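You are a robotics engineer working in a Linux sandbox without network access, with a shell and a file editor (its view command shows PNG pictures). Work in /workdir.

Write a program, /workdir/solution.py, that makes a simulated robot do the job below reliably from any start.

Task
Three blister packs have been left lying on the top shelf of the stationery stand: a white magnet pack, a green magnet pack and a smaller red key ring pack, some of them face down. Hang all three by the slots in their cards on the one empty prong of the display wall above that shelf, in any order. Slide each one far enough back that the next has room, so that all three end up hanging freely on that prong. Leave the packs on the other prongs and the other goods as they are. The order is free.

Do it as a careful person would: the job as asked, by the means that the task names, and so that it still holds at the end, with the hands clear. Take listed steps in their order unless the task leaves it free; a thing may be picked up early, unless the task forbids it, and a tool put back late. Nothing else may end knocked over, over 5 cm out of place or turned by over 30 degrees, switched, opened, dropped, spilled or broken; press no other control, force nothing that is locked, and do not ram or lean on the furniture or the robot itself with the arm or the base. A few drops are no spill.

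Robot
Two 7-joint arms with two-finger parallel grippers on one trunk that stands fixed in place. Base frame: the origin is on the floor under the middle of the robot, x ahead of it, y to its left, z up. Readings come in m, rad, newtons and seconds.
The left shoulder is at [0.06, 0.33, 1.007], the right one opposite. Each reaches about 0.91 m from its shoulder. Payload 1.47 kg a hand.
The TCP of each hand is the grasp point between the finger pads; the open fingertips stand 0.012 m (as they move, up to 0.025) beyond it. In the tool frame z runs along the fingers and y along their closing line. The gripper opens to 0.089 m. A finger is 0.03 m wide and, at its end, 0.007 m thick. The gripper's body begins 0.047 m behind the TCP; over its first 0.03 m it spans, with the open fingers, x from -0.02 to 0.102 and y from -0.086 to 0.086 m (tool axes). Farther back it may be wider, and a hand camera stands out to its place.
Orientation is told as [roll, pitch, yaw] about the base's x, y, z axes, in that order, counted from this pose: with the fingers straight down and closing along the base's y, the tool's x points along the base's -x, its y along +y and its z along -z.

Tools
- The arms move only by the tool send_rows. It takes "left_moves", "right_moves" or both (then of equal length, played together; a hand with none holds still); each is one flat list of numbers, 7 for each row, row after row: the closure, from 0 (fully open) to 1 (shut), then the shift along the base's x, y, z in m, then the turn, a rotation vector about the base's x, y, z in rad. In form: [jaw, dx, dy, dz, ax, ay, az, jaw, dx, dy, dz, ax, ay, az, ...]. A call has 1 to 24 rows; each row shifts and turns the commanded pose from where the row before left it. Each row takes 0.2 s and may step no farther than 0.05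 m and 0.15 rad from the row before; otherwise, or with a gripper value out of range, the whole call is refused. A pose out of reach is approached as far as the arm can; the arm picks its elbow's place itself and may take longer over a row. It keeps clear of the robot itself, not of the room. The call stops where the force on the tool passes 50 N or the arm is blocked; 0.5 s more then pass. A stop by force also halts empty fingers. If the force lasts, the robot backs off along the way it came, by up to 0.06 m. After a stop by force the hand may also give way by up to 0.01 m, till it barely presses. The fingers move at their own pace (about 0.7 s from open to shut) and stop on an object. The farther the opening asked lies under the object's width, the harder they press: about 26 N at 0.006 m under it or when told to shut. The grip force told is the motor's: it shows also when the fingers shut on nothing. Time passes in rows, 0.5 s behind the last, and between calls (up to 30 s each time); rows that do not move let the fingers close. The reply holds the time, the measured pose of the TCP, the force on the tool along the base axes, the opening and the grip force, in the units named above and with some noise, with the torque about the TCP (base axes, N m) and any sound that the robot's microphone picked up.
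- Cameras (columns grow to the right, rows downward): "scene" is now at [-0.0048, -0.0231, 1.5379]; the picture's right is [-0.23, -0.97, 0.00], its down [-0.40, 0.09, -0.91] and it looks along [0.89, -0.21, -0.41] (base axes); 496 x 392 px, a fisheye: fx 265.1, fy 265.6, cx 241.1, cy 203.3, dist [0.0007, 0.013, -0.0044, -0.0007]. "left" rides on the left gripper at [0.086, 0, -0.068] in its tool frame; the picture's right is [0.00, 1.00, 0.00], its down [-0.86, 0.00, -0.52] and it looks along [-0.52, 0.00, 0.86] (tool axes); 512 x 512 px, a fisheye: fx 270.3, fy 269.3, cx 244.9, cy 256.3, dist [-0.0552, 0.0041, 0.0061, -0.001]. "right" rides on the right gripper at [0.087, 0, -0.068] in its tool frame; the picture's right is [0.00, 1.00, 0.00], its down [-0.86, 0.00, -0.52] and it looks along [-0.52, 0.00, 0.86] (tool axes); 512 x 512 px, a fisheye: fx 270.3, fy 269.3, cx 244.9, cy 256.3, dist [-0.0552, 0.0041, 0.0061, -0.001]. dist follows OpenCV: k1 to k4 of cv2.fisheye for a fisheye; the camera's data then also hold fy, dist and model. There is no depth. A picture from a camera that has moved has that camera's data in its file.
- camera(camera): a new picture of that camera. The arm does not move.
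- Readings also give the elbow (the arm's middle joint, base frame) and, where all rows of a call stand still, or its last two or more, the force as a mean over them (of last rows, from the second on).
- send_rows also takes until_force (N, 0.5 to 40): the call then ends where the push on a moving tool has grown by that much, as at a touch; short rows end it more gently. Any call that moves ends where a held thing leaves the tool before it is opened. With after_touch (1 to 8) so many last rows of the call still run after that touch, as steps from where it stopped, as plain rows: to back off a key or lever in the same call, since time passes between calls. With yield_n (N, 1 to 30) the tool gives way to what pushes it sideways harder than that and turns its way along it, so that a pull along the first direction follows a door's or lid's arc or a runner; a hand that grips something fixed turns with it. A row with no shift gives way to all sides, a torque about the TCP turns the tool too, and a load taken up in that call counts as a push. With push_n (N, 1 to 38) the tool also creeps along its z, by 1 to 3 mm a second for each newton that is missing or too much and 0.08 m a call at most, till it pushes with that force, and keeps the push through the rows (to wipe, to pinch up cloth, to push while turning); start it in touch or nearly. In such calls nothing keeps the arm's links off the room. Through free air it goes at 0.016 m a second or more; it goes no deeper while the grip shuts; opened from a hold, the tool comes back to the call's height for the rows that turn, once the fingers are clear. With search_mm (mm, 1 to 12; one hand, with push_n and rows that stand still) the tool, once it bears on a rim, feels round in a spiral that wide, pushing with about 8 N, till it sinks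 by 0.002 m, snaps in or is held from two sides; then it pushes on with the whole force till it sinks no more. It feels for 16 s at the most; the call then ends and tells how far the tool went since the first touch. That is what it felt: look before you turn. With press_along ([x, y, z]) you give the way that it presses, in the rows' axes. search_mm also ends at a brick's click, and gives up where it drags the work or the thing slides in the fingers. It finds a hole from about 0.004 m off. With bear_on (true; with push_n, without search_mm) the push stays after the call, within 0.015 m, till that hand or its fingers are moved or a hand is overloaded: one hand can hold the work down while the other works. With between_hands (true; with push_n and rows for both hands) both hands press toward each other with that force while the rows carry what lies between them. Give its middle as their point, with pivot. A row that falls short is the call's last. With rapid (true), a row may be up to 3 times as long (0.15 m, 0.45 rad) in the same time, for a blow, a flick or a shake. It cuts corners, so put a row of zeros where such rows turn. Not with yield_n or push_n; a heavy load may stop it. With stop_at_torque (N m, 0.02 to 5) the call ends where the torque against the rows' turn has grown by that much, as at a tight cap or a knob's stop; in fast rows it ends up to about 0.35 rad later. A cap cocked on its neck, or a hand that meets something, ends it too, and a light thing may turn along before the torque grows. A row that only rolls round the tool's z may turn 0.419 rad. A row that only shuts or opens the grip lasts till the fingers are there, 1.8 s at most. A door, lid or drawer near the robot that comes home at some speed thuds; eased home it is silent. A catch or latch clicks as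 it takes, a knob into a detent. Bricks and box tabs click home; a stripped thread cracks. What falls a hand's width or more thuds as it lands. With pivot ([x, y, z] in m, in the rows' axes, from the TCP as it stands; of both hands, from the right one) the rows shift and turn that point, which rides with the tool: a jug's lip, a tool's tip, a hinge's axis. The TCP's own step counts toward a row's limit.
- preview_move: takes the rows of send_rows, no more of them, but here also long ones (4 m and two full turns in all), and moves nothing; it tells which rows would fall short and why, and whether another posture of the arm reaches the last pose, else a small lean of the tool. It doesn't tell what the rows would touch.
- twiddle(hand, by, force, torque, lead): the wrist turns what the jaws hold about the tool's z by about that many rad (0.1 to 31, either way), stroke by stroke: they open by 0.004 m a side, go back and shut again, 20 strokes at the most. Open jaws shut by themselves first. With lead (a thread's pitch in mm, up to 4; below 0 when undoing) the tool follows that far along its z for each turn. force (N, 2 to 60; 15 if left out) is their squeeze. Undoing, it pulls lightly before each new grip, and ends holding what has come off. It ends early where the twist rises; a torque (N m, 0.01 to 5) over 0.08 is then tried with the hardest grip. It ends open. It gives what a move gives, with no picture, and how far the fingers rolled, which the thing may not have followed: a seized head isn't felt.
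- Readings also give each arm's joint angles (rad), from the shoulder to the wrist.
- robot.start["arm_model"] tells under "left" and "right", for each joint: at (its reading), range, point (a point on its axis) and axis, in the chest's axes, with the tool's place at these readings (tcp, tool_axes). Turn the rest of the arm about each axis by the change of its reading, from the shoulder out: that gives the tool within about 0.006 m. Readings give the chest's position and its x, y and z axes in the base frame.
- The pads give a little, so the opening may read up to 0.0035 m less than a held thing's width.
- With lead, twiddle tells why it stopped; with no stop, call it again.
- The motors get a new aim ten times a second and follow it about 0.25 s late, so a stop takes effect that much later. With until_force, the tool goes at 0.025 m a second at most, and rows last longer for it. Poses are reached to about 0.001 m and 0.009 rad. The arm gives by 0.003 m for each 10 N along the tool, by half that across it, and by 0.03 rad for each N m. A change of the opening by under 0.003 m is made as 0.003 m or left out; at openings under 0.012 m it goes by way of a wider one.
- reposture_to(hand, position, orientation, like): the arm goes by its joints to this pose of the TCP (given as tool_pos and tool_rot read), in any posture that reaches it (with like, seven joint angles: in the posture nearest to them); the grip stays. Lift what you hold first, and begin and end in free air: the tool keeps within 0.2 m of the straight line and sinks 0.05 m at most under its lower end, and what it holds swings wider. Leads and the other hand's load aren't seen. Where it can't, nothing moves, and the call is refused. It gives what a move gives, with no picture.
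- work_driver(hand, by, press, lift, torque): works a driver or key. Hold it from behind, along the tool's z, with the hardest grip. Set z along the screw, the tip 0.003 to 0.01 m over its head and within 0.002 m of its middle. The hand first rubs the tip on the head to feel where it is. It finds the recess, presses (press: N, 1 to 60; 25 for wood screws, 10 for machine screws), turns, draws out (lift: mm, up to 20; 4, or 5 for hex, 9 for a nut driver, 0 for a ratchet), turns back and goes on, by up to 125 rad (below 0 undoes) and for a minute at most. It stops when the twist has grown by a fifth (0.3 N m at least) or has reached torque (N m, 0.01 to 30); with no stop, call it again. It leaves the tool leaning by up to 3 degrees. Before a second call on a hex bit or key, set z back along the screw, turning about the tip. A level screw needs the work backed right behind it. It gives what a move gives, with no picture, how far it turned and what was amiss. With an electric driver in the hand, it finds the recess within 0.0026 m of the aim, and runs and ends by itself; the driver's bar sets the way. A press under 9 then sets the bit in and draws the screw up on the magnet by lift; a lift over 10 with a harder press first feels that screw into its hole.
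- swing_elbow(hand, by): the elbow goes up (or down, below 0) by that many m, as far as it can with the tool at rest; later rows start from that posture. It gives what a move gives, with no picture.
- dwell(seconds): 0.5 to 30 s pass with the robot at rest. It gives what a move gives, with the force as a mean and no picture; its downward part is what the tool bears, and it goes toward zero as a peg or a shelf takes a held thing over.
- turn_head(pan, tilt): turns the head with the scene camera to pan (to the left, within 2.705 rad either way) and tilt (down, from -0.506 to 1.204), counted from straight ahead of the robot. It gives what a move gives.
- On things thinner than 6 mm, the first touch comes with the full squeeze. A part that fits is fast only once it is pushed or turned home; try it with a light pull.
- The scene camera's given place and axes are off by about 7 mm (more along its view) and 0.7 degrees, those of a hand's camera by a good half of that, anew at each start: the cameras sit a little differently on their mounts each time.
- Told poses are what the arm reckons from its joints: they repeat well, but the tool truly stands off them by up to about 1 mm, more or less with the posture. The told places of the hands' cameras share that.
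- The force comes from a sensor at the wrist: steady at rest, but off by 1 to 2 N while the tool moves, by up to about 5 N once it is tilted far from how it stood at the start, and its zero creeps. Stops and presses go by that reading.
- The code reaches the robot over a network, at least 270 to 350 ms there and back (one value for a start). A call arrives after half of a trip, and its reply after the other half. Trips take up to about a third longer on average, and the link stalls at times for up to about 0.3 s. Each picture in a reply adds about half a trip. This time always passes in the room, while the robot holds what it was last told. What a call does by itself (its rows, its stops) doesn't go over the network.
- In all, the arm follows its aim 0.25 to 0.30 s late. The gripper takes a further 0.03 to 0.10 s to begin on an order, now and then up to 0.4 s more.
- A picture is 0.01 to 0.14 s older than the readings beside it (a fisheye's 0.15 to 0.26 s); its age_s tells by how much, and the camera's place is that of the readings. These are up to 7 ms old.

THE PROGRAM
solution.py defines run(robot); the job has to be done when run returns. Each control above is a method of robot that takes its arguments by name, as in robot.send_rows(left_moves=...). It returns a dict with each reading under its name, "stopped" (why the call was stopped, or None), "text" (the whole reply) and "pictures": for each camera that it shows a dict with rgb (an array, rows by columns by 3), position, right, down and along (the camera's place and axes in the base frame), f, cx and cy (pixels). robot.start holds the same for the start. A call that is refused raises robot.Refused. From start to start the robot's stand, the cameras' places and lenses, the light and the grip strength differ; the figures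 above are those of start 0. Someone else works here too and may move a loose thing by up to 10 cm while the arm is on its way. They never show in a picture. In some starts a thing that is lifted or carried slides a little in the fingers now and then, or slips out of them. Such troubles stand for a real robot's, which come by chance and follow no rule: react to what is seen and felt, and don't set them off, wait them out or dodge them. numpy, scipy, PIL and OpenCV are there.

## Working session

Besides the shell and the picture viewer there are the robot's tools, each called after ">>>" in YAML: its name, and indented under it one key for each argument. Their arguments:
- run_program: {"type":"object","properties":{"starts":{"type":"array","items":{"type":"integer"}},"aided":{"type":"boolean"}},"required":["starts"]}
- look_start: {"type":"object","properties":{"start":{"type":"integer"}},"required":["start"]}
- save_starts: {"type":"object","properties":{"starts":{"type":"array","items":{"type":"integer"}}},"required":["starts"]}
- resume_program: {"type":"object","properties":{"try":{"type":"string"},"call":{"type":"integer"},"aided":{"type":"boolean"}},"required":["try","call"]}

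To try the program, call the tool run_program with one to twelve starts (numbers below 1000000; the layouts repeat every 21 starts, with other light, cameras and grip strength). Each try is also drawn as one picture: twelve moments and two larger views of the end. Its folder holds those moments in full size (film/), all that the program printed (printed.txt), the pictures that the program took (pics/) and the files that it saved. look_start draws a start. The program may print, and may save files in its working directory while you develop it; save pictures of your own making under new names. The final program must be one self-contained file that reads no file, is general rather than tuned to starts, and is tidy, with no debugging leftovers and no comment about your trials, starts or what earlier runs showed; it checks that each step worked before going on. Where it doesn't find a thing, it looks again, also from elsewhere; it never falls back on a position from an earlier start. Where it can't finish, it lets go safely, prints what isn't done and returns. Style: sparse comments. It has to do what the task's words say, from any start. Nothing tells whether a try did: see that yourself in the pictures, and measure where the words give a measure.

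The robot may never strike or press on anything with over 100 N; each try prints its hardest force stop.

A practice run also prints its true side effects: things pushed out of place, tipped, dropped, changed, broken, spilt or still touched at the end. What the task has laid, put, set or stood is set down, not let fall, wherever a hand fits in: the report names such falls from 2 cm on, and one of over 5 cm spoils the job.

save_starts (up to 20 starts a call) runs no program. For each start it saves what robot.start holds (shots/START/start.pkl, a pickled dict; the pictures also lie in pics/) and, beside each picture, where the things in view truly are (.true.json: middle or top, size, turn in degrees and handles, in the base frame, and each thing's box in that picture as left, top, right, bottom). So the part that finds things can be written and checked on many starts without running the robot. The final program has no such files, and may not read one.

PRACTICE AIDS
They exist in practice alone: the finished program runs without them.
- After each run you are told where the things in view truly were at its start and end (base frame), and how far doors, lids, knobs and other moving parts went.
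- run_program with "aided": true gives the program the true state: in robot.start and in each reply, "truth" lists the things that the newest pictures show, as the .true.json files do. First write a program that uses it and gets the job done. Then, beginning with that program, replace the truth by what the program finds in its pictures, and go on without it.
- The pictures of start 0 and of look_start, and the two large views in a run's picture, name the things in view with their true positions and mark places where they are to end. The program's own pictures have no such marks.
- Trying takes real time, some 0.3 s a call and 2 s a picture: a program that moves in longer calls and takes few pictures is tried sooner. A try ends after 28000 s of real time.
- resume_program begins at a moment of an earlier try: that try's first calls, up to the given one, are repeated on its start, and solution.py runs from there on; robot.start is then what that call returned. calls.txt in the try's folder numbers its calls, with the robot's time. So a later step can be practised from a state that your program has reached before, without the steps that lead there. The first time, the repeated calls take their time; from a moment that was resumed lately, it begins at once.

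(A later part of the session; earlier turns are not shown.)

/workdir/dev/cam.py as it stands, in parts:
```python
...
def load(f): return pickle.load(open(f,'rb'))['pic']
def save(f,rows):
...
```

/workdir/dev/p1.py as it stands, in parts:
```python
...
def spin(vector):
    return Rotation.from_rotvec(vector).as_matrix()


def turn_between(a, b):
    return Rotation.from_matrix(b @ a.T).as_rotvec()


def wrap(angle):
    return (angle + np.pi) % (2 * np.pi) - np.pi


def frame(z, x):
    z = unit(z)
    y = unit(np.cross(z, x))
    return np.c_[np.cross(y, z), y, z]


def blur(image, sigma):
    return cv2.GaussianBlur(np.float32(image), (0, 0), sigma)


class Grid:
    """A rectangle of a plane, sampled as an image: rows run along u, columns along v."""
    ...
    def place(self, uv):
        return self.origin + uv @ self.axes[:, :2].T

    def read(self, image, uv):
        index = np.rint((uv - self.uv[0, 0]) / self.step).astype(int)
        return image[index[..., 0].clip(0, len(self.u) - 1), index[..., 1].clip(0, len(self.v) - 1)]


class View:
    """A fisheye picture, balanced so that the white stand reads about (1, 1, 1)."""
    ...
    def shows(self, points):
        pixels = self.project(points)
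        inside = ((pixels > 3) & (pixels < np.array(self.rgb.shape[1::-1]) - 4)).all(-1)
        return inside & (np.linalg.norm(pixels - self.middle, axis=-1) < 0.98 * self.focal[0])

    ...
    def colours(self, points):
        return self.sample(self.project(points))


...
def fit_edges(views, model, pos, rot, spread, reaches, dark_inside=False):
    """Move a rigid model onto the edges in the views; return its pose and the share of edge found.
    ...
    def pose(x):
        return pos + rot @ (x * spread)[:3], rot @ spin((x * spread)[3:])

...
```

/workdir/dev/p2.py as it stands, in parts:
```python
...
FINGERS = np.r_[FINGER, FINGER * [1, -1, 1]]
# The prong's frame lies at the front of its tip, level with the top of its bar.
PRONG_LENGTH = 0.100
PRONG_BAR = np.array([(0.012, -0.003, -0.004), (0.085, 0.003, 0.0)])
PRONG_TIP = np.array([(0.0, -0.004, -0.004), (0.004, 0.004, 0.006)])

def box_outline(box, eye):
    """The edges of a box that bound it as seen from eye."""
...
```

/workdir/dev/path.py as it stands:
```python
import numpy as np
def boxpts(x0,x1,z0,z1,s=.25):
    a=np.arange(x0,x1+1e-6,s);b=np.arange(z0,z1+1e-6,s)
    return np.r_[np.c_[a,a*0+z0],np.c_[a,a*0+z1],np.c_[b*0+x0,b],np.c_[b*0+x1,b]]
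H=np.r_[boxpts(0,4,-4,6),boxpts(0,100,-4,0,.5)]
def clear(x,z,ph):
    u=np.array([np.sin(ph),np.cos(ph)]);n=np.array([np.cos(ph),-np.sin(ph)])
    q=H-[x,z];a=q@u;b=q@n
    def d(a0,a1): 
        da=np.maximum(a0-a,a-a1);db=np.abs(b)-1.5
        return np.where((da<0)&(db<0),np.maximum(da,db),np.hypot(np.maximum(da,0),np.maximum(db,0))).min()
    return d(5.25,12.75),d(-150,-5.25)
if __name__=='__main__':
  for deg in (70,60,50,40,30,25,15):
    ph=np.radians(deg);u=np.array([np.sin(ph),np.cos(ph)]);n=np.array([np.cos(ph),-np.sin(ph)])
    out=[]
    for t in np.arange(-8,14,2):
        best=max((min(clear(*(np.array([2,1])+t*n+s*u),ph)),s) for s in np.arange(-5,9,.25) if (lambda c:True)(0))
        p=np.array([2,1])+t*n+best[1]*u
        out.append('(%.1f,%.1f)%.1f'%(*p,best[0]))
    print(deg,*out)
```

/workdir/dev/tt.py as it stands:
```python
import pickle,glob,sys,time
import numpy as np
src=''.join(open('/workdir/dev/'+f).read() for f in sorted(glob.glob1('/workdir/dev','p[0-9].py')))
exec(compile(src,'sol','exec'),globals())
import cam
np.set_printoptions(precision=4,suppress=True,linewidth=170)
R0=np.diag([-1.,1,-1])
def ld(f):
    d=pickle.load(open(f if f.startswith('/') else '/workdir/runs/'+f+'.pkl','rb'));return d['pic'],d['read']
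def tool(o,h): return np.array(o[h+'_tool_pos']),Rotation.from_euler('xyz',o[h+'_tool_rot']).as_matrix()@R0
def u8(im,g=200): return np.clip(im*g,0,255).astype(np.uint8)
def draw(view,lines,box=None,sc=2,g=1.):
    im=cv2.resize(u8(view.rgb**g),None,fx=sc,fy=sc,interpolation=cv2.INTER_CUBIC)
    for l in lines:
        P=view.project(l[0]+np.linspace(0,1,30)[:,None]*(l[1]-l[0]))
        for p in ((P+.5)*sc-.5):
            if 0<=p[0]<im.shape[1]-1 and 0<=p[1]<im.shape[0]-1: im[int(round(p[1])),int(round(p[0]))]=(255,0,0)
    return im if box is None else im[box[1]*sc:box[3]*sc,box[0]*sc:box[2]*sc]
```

View /tmp/a.png

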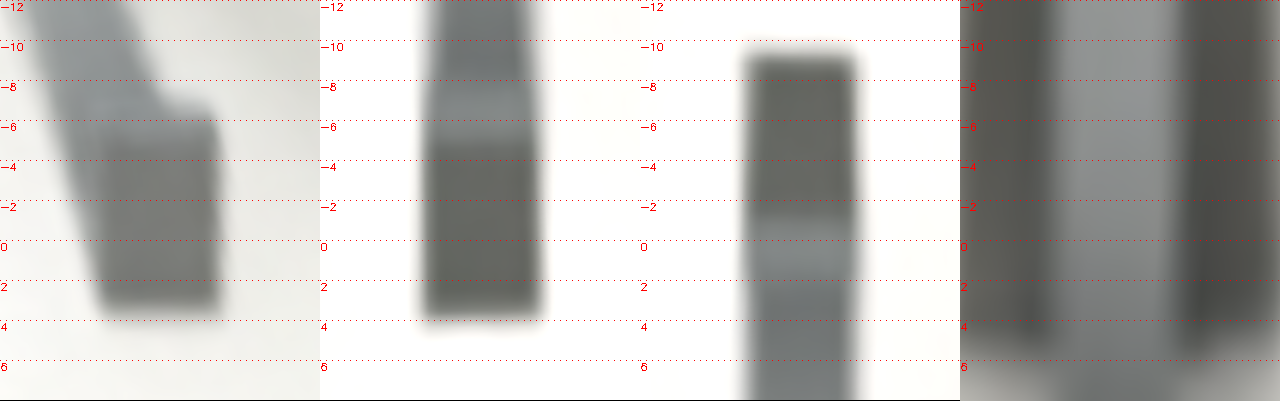

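```bash
cd /workdir/dev; python - <<'E'
s=open('p2.py').read()
s=s.replace('''PRONG_LENGTH = 0.100
PRONG_BAR = np.array([(0.012, -0.003, -0.004), (0.085, 0.003, 0.0)])
PRONG_TIP = np.array([(0.0, -0.004, -0.004), (0.004, 0.004, 0.006)])''','''PRONG_LENGTH = 0.103
PRONG_BAR = np.array([(0.012, -0.003, -0.003), (0.085, 0.003, 0.0)])
PRONG_TIP = np.array([(0.0, -0.003, -0.003), (0.003, 0.003, 0.006)])''')
open('p2.py','w').write(s)
s=open('path.py').read().replace('boxpts(0,4,-4,6),boxpts(0,100,-4,0,.5)','boxpts(0,3,-3,6),boxpts(0,100,-3,0,.5)').replace('np.array([2,1])','np.array([1.5,1.5])')
open('path.py','w').write(s)
E
python path.py
cat > t6.py <<'E'
from tt import *
def calib(f,h):
    pic,o=ld(f);p,R=tool(o,h)
    q,_,sup=fit_edges([View(pic)],lambda e:FINGERS,p,R,[.006]*3+[0]*3,(20,14,9,5,3,2),True);return (p-q)@R
def vw(f,off,h='left'):
    pic,o=ld(f);return View(pic,shift=tool(o,h)[1]@off)
if __name__=='__main__':
  off=calib('010_start0/surveyL','left');offR=calib('010_start0/surveyR','right');print(off,offR)
  rows=[]
  def rect(e):
    t=.01275;b=t-.17;w=.045;I=(-.07,0,0)
    return [[(t,-w,0),(t,w,0),I],[(b,-w,0),(b,w,0),I],[(t,w,0),(b,w,0),I],[(t,-w,0),(b,-w,0),I]]
  for f,sl,ph in (('gobs1',(.612,0,1.258),58),('gobs2',(.619,0,1.25),58),('gobs58',(.622,0,1.241),58),('gobs40',(.623,0,1.239),40),('gback',(.69,0,1.238),26),('ghung',(.697,0,1.235),0)):
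    v=vw('010_start0/'+f,off);a=np.radians(ph);R=frame([-np.cos(a),0,np.sin(a)],[np.sin(a),0,np.cos(a)])
    p,R2,su=fit_edges([v],rect,np.array(sl)+R[:,2]*.0015,R,[.006]*3+[.02,.02,.05],(14,9,5,3,2))
    print(f,(p-R2[:,2]*.0015-sl)*1000,turn_between(R,R2),round(su,2))
    G=Grid(p,R2,(-.05,.02),(-.05,.05),.00025);im=u8(v.colours(G.points))[::-1,::-1].copy()
    for g in range(0,70,10): im[g*4,::4]=(255,0,0);cv2.putText(im,str(20-g),(0,g*4+10),0,.35,(255,0,0))
    for g in range(0,100,10): im[::4,g*4]=(255,0,0)
    rows.append(im)
    pr=v.colours(Grid(p,R2,(-.05,.02),(-.007,-.005),.0001).points).mean(1).mean(1);d=np.abs(np.gradient(ndimage.gaussian_filter1d(pr,3)))
    print('   edges u',[round(-50+i/10,1) for i in range(1,len(d)-1) if d[i]>d[i-1] and d[i]>=d[i+1] and d[i]>.006])
  cam.save('/tmp/a.png',[rows[:3],rows[3:]])
E
python t6.py
```

```text
70 (-0.1,9.4)4.5 (0.6,7.6)3.6 (1.1,5.6)3.3 (1.5,3.6)2.9 (2.2,1.8)2.1 (3.8,0.2)0.6 (5.2,-1.4)-0.7 (10.8,-1.5)-0.8 (-0.2,-7.6)-0.8 (0.2,-9.6)0.9 (0.9,-11.5)2.7
60 (-1.0,9.3)4.8 (0.0,7.6)3.7 (0.8,5.7)3.0 (1.1,3.6)2.5 (1.5,1.5)2.3 (2.7,-0.1)1.2 (4.8,-1.2)0.1 (8.2,-1.6)-0.1 (12.2,-1.6)-0.1 (2.2,-9.7)-0.6 (3.2,-11.4)0.7
50 (-2.1,8.9)5.1 (-0.8,7.4)3.8 (0.3,5.7)2.8 (1.0,3.7)2.1 (1.5,1.5)1.6 (2.2,-0.5)1.7 (4.3,-1.4)0.9 (7.3,-1.5)0.7 (10.3,-1.6)0.7 (13.5,-1.5)0.7 (15.9,-2.1)0.2
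40 (-3.2,8.4)5.4 (-1.8,6.9)3.9 (-0.4,5.4)2.7 (0.6,3.6)1.6 (1.5,1.5)0.9 (2.4,-0.6)1.6 (4.2,-1.5)1.5 (6.7,-1.6)1.5 (9.4,-1.5)1.5 (12.1,-1.5)1.5 (14.7,-1.4)1.5
30 (-4.2,7.7)5.5 (-2.7,6.2)4.0 (-1.2,4.8)2.5 (0.1,3.1)1.2 (1.5,1.5)0.6 (2.9,-0.1)1.2 (4.3,-1.6)2.2 (6.7,-1.5)2.3 (9.1,-1.4)2.2 (11.3,-1.6)2.3 (13.6,-1.5)2.3
25 (-4.6,7.4)5.4 (-3.1,5.8)4.0 (-1.6,4.3)2.4 (-0.1,2.8)1.0 (1.5,1.5)0.5 (3.1,0.2)1.0 (4.6,-1.3)2.4 (6.7,-1.5)2.6 (9.0,-1.4)2.6 (11.1,-1.6)2.5 (13.3,-1.5)2.6
15 (-5.6,6.0)5.4 (-3.8,5.0)3.7 (-2.1,3.5)2.0 (-0.4,2.0)0.6 (1.5,1.5)0.5 (3.4,1.0)0.6 (5.1,-0.5)2.0 (6.9,-1.5)3.2 (9.0,-1.5)3.2 (11.0,-1.6)3.1 (13.1,-1.6)3.1
[-0.0009  0.0011  0.0065] [ 0.0021 -0.0017 -0.0045]
gobs1 [-3.8945  1.7749 -3.358 ] [-0.0093  0.0031  0.0103] 0.97
   edges u [-46.8, -39.1, -31.3, -21.2, -14.3, -5.4, 4.5, 5.7, 12.7]
gobs2 [-4.9891  1.3118 -2.8905] [-0.0032  0.0007  0.0084] 0.94
   edges u [-46.7, -39.1, -31.2, -21.2, -14.2, -5.3, 4.6, 5.8, 12.8]
gobs58 [-4.2853  0.5401 -2.8642] [-0.0085  0.0005  0.0012] 0.92
   edges u [-46.7, -39.0, -31.3, -21.2, -14.3, -5.3, 4.7, 5.9]
gobs40 [-4.5948  0.5958 -2.7131] [-0.0036 -0.0176  0.01  ] 0.95
   edges u [-38.9, -31.2, -21.2, -14.3, -5.5, -4.5]
gback [-4.6308  0.6072 -2.4695] [-0.0052 -0.0162  0.0028] 0.94
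   edges u [-47.7, -39.0, -31.3, -21.2, -14.4, 5.4, 12.7, 19.0]
ghung [1.4141 0.8519 0.7659] [-0.0013 -0.0203 -0.001 ] 0.99
   edges u [-40.7, -32.8, -22.5, -16.0, -6.6, -4.7, 4.1, 11.5, 13.0, 15.4]
```

View /tmp/a.png

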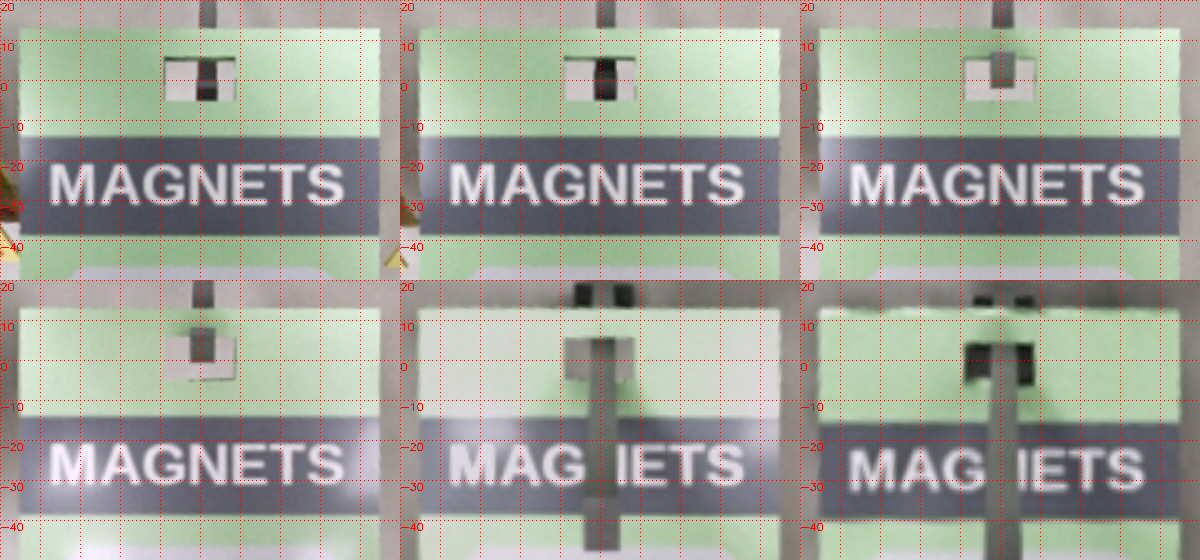

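```bash
cd /workdir/dev; cat > p3.py <<'E'


# ---------------------------------------------------------------- the packs

SLOT_TO_TOP = 0.0125
SLOT = (0.011, 0.018)
CARD = 0.003
BACK_BLISTER, FRONT_BLISTER = 0.0025, 0.0055


@dataclass(frozen=True)
class Kind:
    """A product. Its frame lies mid slot on the face in view: x to the top, z out of that face."""
    name: str
    colour: str
    length: float
    width: float
    blister: tuple
    blister_at: float
    overhang: float
    band: tuple

    @property
    def bottom(self):
        return SLOT_TO_TOP - self.length

    def corners(self, margin=0.0):
        top, low, side = SLOT_TO_TOP + margin, self.bottom - margin, self.width / 2 + margin
        return np.array([(top, -side, 0), (top, side, 0), (low, side, 0), (low, -side, 0)])

    def outline(self, face_up):
        corners, half = self.corners(), self.width / 2 - 0.003
        lines = [(corners[i - 1], corners[i], corners.mean(0)) for i in range(4)]
        return lines + [((x, -half, 0), (x, half, 0), corners.mean(0)) for x in self.band if face_up]

    def likeness(self, rgb):
        red, green, blue = np.moveaxis(rgb + 0.02, -1, 0)
        if self.colour == "green":
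            return np.clip((1 - np.maximum(red, blue) / green - 0.04) / 0.08, 0, 1) * (green > 0.4)
        if self.colour == "red":
            return np.clip((1 - np.maximum(green, blue) / red - 0.33) / 0.15, 0, 1) * (red > 0.2)
        return np.clip((rgb.min(-1) - 0.45) / 0.45, 0, 1) * np.clip(2 - np.ptp(rgb, axis=-1) / 0.08, 0, 1)


KINDS = (
    Kind("green magnet pack", "green", 0.17, 0.09, (0.0605, 0.058), -0.090, 0.045, (-0.0145, -0.0393)),
    Kind("white magnet pack", "white", 0.17, 0.09, (0.0605, 0.058), -0.090, 0.045, (-0.0145, -0.0393)),
    Kind("red key ring pack", "red", 0.11, 0.065, (0.044, 0.042), -0.054, 0.028, ()))


@dataclass
class Pack:
    kind: Kind
    pos: np.ndarray
    rot: np.ndarray
    face_up: bool
    support: float

    @property
    def yaw(self):
        return np.arctan2(self.rot[1, 0], self.rot[0, 0])

    @property
    def blister(self):
        return self.pos + self.kind.blister_at * self.rot[:, 0]

    def corners(self, margin=0.0):
        return self.pos + self.kind.corners(margin) @ self.rot.T


def lattice(xs, ys):
    return np.array([(x, y) for x in xs for y in ys], float)


def match_card(view, grid, kind, angles, allowed):
    """Best poses (u, v, angle) of a card in the plane of the grid, by outline, colour and slot."""
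    rgb = view.colours(grid.points)
    shown = ndimage.binary_erosion(view.shows(grid.points), iterations=2)
    like = kind.likeness(blur(rgb, 0.7)) * shown
    smooth = blur(rgb, 0.002 / grid.step)
    slopes = np.stack(np.gradient(smooth, axis=(0, 1)), -1) * 0.002 / grid.step
    tensor = np.einsum("ijca,ijcb->ijab", slopes, slopes) / 3
    size = np.sqrt(tensor[..., 0, 0] + tensor[..., 1, 1]) + 1e-6
    heading = np.arctan2(2 * tensor[..., 0, 1], tensor[..., 0, 0] - tensor[..., 1, 1])
    edge = blur(shown * size / (size + 0.02) * np.array([np.cos(heading), np.sin(heading)]).transpose(1, 2, 0).T
                .T if False else (shown * size / (size + 0.02))[..., None]
                * np.stack([np.cos(heading), np.sin(heading)], -1), 0.002 / grid.step)
    half = kind.width / 2
    across, along = np.linspace(-0.8, 0.8, 7) * half, np.linspace(kind.bottom + 0.008, 0.005, 12)
    ends, sides = lattice((SLOT_TO_TOP, kind.bottom), across), lattice(along, (-half, half))
    inside = np.r_[lattice((0.007, -0.007), (-0.8 * half, -0.018, 0.018, 0.8 * half)),
                   lattice(along[:8], (0.005 - half, half - 0.005))]
    outside = np.r_[lattice((SLOT_TO_TOP + 0.005, kind.bottom - 0.005), across[::2]),
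                    lattice(along[::2], (-half - 0.005, half + 0.005))]
    hole, rim = lattice((-0.002, 0.002), (-0.005, 0.005)), lattice((-0.009, 0.009), (-0.005, 0.005))
    spots = grid.uv[allowed(like)]
    if not len(spots):
        return []
    scores = []
    for angle in angles:
        turn = spin(angle * Z)[:2, :2]

        def mean(image, points):
            return grid.read(image, spots[:, None] + points @ turn.T).mean(1)

        aligned = (mean(edge, ends) - mean(edge, sides)) @ [np.cos(2 * angle), np.sin(2 * angle)]
        scores.append(aligned + 0.6 * mean(like, inside) - 0.2 * mean(like, outside)
                      + 0.4 * (mean(like, rim) - mean(like, hole)))
    scores, poses = np.array(scores), []
    for _ in range(3):
        a, s = np.unravel_index(scores.argmax(), scores.shape)
        poses.append((*spots[s], angles[a], scores[a, s]))
        near = np.linalg.norm(spots - spots[s], axis=1) < 0.012
        scores[np.ix_(np.abs(wrap(angles - angles[a])) < 0.3, near)] = -1
    return [pose for pose in poses if pose[3] > 0.7 * poses[0][3]]


def shows_front(view, kind, pos, rot):
    """The back of a card is plain; its front has a title band and the goods."""
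    spots = lattice(np.linspace(-0.016, kind.blister_at - 0.01, 24), np.linspace(-0.3, 0.3, 12) * kind.width)
    points = pos + spots @ rot[:, :2].T
    rgb = view.colours(points)[view.shows(points)]
    rgb = rgb[rgb.max(1) > 0.22]
    return len(rgb) > 20 and np.percentile(np.abs(rgb - np.median(rgb, 0)).max(1), 75) > 0.13


def fit_pack(views, kind, pos, rot, spread, face_up=None):
    view = min(views, key=lambda v: np.linalg.norm(v.eye - pos))
    if face_up is None:
        face_up = shows_front(view, kind, pos, rot)
    coarse = max(0.006 * view.focal[0] / np.linalg.norm(view.eye - pos), 4)
    pos, rot, support = fit_edges(views, lambda eye: kind.outline(face_up), pos, rot, spread,
                                  (coarse, 0.6 * coarse, 3, 2))
    return Pack(kind, pos, rot, face_up, support)


def slot_spots(like):
    """Places that look like a small hole in a card."""
    hole = blur(cv2.morphologyEx(np.float32(like), cv2.MORPH_BLACKHAT, np.ones((9, 9), np.uint8)), 1.5)
    return ndimage.binary_dilation((hole > 0.15) & (hole == ndimage.maximum_filter(hole, 5)), iterations=2)
E
python - <<'E'
s=open('/workdir/dev/p3.py').read()
a=s.index('    edge = blur(shown');b=s.index('    half = kind.width / 2\n    across')
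s=s[:a]+'''    strength = shown * size / (size + 0.02)
    edge = blur(np.stack([strength * np.cos(heading), strength * np.sin(heading)], -1), 0.002 / grid.step)
'''+s[b:]
open('/workdir/dev/p3.py','w').write(s)
E
cat > t7.py <<'E'
from t6 import *
for s in range(11,19):
    V=[vw(f'011_start{s}/survey{h[0].upper()}',calib(f'011_start{s}/survey{h[0].upper()}',h),h) for h in('left','right')]
    T=pickle.load(open(f'../runs/011_start{s}/truth.pkl','rb'));T=[t for t in T if 'pack' in t['name'] and t['centre'][2]<.8]
    G=Grid([0,0,.787],np.eye(3),(.36,.8),(-.5,.5),.002);out=[]
    for k in KINDS:
        t0=time.time();v=V[0 if k.colour=='white' else 1]
        c=match_card(v,G,k,np.radians(np.arange(0,360,4)),slot_spots);c2=match_card(V[1 if k.colour=='white' else 0],G,k,np.radians(np.arange(0,360,4)),slot_spots)
        u,w,a,sc=c[0];P=fit_pack(V,k,G.place(np.array([u,w])),spin(a*Z),[.005]*3+[.05]*3)
        ce=P.pos+P.rot[:,0]*(k.bottom+k.length/2);t=min(T,key=lambda t:np.linalg.norm(t['centre']-ce))
        out.append('%s sc %s/%s err %s tilt %s up%d sup%.2f'%(k.colour[0],np.round([x[3] for x in c],2),np.round([x[3] for x in c2],2)[:1],np.round((ce-t['centre'])*1000,1),np.round(np.degrees([*P.rot[:2,2],abs(P.yaw)-np.pi/2]),1),P.face_up,P.support))
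    print(s,*out,round(time.time()-t0,1),sep=' | ')
E
python t7.py
```

```text
11 | g sc [2.01]/[2.12] err [1.6 2.1 6.7] tilt [ 0.6  2.  -0.7] up0 sup0.86 | w sc [1.57 1.56 1.35]/[1.35] err [ 1.4 -1.9  0.4] tilt [ 0.  -0.2 -0.1] up1 sup0.80 | r sc [2.62]/[1.52] err [-2.1  2.6  4.5] tilt [-0.7 -0.6  0.3] up0 sup0.83 | 0.1
12 | g sc [1.97]/[2.15] err [-0.9  0.3  1.7] tilt [ 0.2 -0.2  0.1] up0 sup0.86 | w sc [1.66 1.45 1.27]/[1.36] err [-0.5  1.2  0.3] tilt [ 0.3 -0.   0.3] up1 sup0.84 | r sc [2.6]/[] err [-1.2 -0.3  1.1] tilt [-3.2 -0.  -0. ] up0 sup1.00 | 0.1
13 | g sc [2.14]/[2.19] err [ 4.5 -0.5  5.2] tilt [2.4 0.2 0.2] up0 sup0.96 | w sc [1.61 1.57 1.33]/[1.45] err [-1.7 -1.3  3. ] tilt [-0.1  0.9  0.1] up1 sup0.90 | r sc [2.56]/[0.3] err [ 1.1 -0.3  4. ] tilt [-0.9  1.7 -0.8] up0 sup1.00 | 0.1
14 | g sc [2.02]/[2.11] err [0.9 0.2 4.6] tilt [ 3.1  0.1 -0.1] up0 sup0.94 | w sc [1.48 1.47 1.23]/[1.16] err [-1.9 -1.3  2.3] tilt [0.5 1.  0.9] up1 sup0.87 | r sc [2.6]/[] err [-2.2  0.7  2.7] tilt [-2.2  0.6 -0.4] up0 sup1.00 | 0.1
15 | g sc [2.11]/[2.11] err [1.1 1.1 3. ] tilt [3.2 0.2 0.2] up0 sup0.98 | w sc [1.57 1.56 1.33]/[1.37] err [-3.6  0.4  1.5] tilt [0.6 1.  0.3] up1 sup0.87 | r sc [2.57]/[0.73] err [-1.2  1.2  1.4] tilt [-2.1  0.   1. ] up0 sup0.97 | 0.1
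16 | g sc [2.05]/[2.22] err [-1.  -1.4  5.1] tilt [-1.1 -0.  -0.1] up0 sup1.00 | w sc [1.66 1.55 1.43]/[1.37] err [ 0.  -1.5  1.4] tilt [-0.6  0.3  0.4] up1 sup0.83 | r sc [2.59]/[] err [ 0.1 -0.9  2.4] tilt [-1.4  0.8 -0.4] up0 sup1.00 | 0.1
17 | g sc [1.95]/[2.16] err [ 0.5 -1.5  1. ] tilt [-0.7  0.1  0.5] up0 sup0.92 | w sc [1.64 1.57 1.4 ]/[1.33] err [-1.1  0.3 -1. ] tilt [ 0.8 -0.4 -0.2] up1 sup0.88 | r sc [2.61]/[2.37] err [ 0.1 -1.6  2.4] tilt [-2.2  0.2  0.4] up0 sup0.87 | 0.1
18 | g sc [1.78]/[2.16] err [ 2.2 -0.8  4.4] tilt [ 0.8  0.1 -0.3] up0 sup0.68 | w sc [1.64 1.55 1.41]/[1.24] err [-1.2 -1.2  1.9] tilt [-0.   0.8  0.7] up1 sup0.81 | r sc [2.58]/[0.39] err [ 0.7 -0.8  1.7] tilt [-1.7  1.4 -0.8] up0 sup1.00 | 0.1
```

```bash
cd /workdir/dev; python - <<'E'
s=open('p3.py').read()
a=s.index('    def outline(');b=s.index('    def likeness')
s=s[:a]+'''    def outline(self, eye, face_up):
        card = np.array([(self.bottom, -self.width / 2, -CARD), (SLOT_TO_TOP, self.width / 2, 0)])
        lines = [line for line in box_outline(card, eye) if line[0][2] == line[1][2]]
        half = self.width / 2 - 0.003
        return lines + [((x, -half, 0), (x, half, 0), card.mean(0)) for x in self.band if face_up]

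'''+s[b:]
s=s.replace('kind.outline(face_up)','kind.outline(eye, face_up)')
open('p3.py','w').write(s)
E
python t7.py | cut -c1-260
cat > t8.py <<'E'
from tt import *
S=[pickle.load(open(f'../shots/{s}/start.pkl','rb')) for s in range(40)]
rows=[]
for i,d in enumerate(S):
    V=[View(d['pictures'][h]) for h in('left','right')]
    zs=np.arange(.55,1.05,.01);sc=[]
    for z in zs:
        G=Grid([0,0,z],np.eye(3),(.4,.75),(-.45,.45),.005)
        A=[]
        for v in V:
            c=v.colours(G.points);ok=ndimage.binary_erosion(v.shows(G.points)&(c.max(-1)>.25),iterations=3)
            A.append((blur(c,1)-blur(c,3))*ok[...,None])
        sc.append((A[0]*A[1]).sum()/np.sqrt((A[0]**2).sum()*(A[1]**2).sum()))
    sc=np.array(sc);k=sc.argmax();o=sc[np.abs(zs-zs[k])>.06]
    print(i,round(zs[k],2),round(sc[k],2),round(o.max(),2),end=' | ')
    if i in(0,1,2,3):
        G=Grid([0,0,zs[k]-.008],np.eye(3),(.3,.9),(-.45,.45),.0025);rows+=[u8(v.colours(G.points)) for v in V]
cam.save('/tmp/a.png',[rows[:4],rows[4:]])
E
python t8.py
```

```text
11 | g sc [2.01]/[2.12] err [0.9 2.2 6.9] tilt [0.6 1.9 0.7] up0 sup0.88 | w sc [1.57 1.56 1.35]/[1.35] err [ 1.5 -1.8  1.9] tilt [ 0.9  0.7 -0.1] up1 sup0.75 | r sc [2.62]/[1.52] err [0.5 1.8 1.6] tilt [ 0.6  0.3 -0.2] up0 sup0.70 | 0.1
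12 | g sc [1.97]/[2.15] err [-0.4  0.2  2.2] tilt [ 1.7 -0.5  0.3] up0 sup0.89 | w sc [1.66 1.45 1.27]/[1.36] err [0.3 1.3 0. ] tilt [ 1.3 -0.3  0.1] up1 sup0.78 | r sc [2.6]/[] err [-0.1 -0.4 -0. ] tilt [-1.6  0.3 -0.2] up0 sup1.00 | 0.1
13 | g sc [2.14]/[2.19] err [ 1.6 -0.5  5.7] tilt [-1.   0.3  0.1] up0 sup0.94 | w sc [1.61 1.57 1.33]/[1.45] err [-0.4 -1.3  2.6] tilt [ 1.   0.9 -0.1] up1 sup0.85 | r sc [2.56]/[0.3] err [ 1.9 -0.2  5.4] tilt [-1.2  0.4 -0.1] up0 sup1.00 | 0.1
14 | g sc [2.02]/[2.11] err [1.6 0.8 4.6] tilt [1.1 1.1 1. ] up0 sup0.71 | w sc [1.48 1.47 1.23]/[1.16] err [-0.6 -1.3  1.9] tilt [1.8 0.5 0.6] up1 sup0.83 | r sc [2.6]/[] err [-2.   0.5  3.8] tilt [-0.  -0.2 -0. ] up0 sup1.00 | 0.1
15 | g sc [2.11]/[2.11] err [1.2 0.9 3.2] tilt [ 3.7 -0.   1.5] up0 sup0.86 | w sc [1.57 1.56 1.33]/[1.37] err [-2.7  0.4  1.4] tilt [2.  0.8 0.2] up1 sup0.82 | r sc [2.57]/[0.73] err [0.1 0.8 0.7] tilt [-0.5  0.2  0.9] up0 sup1.00 | 0.1
16 | g sc [2.05]/[2.22] err [ 0.2 -1.2  4.4] tilt [ 0.2  0.5 -0.4] up0 sup0.92 | w sc [1.66 1.55 1.43]/[1.37] err [ 0.9 -1.5  1.5] tilt [0.9 0.1 0.1] up1 sup0.80 | r sc [2.59]/[] err [ 0.4 -1.1  3.5] tilt [ 0.8 -0.2  0. ] up0 sup1.00 | 0.1
17 | g sc [1.95]/[2.16] err [ 1.1 -1.9  1.5] tilt [ 0.6 -0.5  0.7] up0 sup0.94 | w sc [1.64 1.57 1.4 ]/[1.33] err [-0.5  0.3 -0.4] tilt [ 2.5 -0.1 -0. ] up1 sup0.86 | r sc [2.61]/[2.37] err [ 0.6 -1.8  3.1] tilt [-0.3 -0.5  0.6] up0 sup0.73 | 0.1
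18 | g sc [1.78]/[2.16] err [ 1.4 -0.7  4.3] tilt [-0.3  0.4 -0.5] up0 sup0.87 | w sc [1.64 1.55 1.41]/[1.24] err [-0.2 -1.2  1.6] tilt [0.8 0.9 0.4] up1 sup0.78 | r sc [2.58]/[0.39] err [ 1.2 -0.9  2.8] tilt [-0.2  0.2 -0.5] up0 sup1.00 | 0.1
0 0.79 0.83 0.26 | 1 0.83 0.74 0.31 | 2 0.79 0.66 0.48 | 3 0.78 0.84 0.29 | 4 0.81 0.56 0.27 | 5 0.79 0.48 0.17 | 6 0.79 0.66 0.21 | 7 0.8 0.57 0.29 | 8 0.77 0.63 0.27 | 9 0.78 0.42 0.38 | 10 0.82 0.74 0.34 | 11 0.83 0.53 0.28 | 12 0.8 0.54 0.17 | 13 0.81 0.64 0.29 | 14 0.81 0.66 0.28 | 15 0.79 0.71 0.34 | 16 0.79 0.54 0.37 | 17 0.78 0.62 0.4 | 18 0.8 0.71 0.44 | 19 0.77 0.31 0.15 | 20 0.8 0.68 0.31 | 21 0.8 0.85 0.23 | 22 0.81 0.38 0.17 | 23 0.79 0.68 0.26 | 24 0.77 0.61 0.23 | 25 0.79 0.53 0.22 | 26 0.82 0.13 0.05 | 27 0.77 0.39 0.22 | 28 0.81 0.66 0.48 | 29 0.76 0.57 0.17 | 30 0.8 0.62 0.42 | 31 0.81 0.77 0.37 | 32 0.79 0.69 0.4 | 33 0.81 0.67 0.18 | 34 0.8 0.67 0.33 | 35 0.76 0.44 0.37 | 36 0.81 0.45 0.14 | 37 0.78 0.46 0.24 | 38 0.81 0.13 0.07 | 39 0.81 0.73 0.44 | 
```

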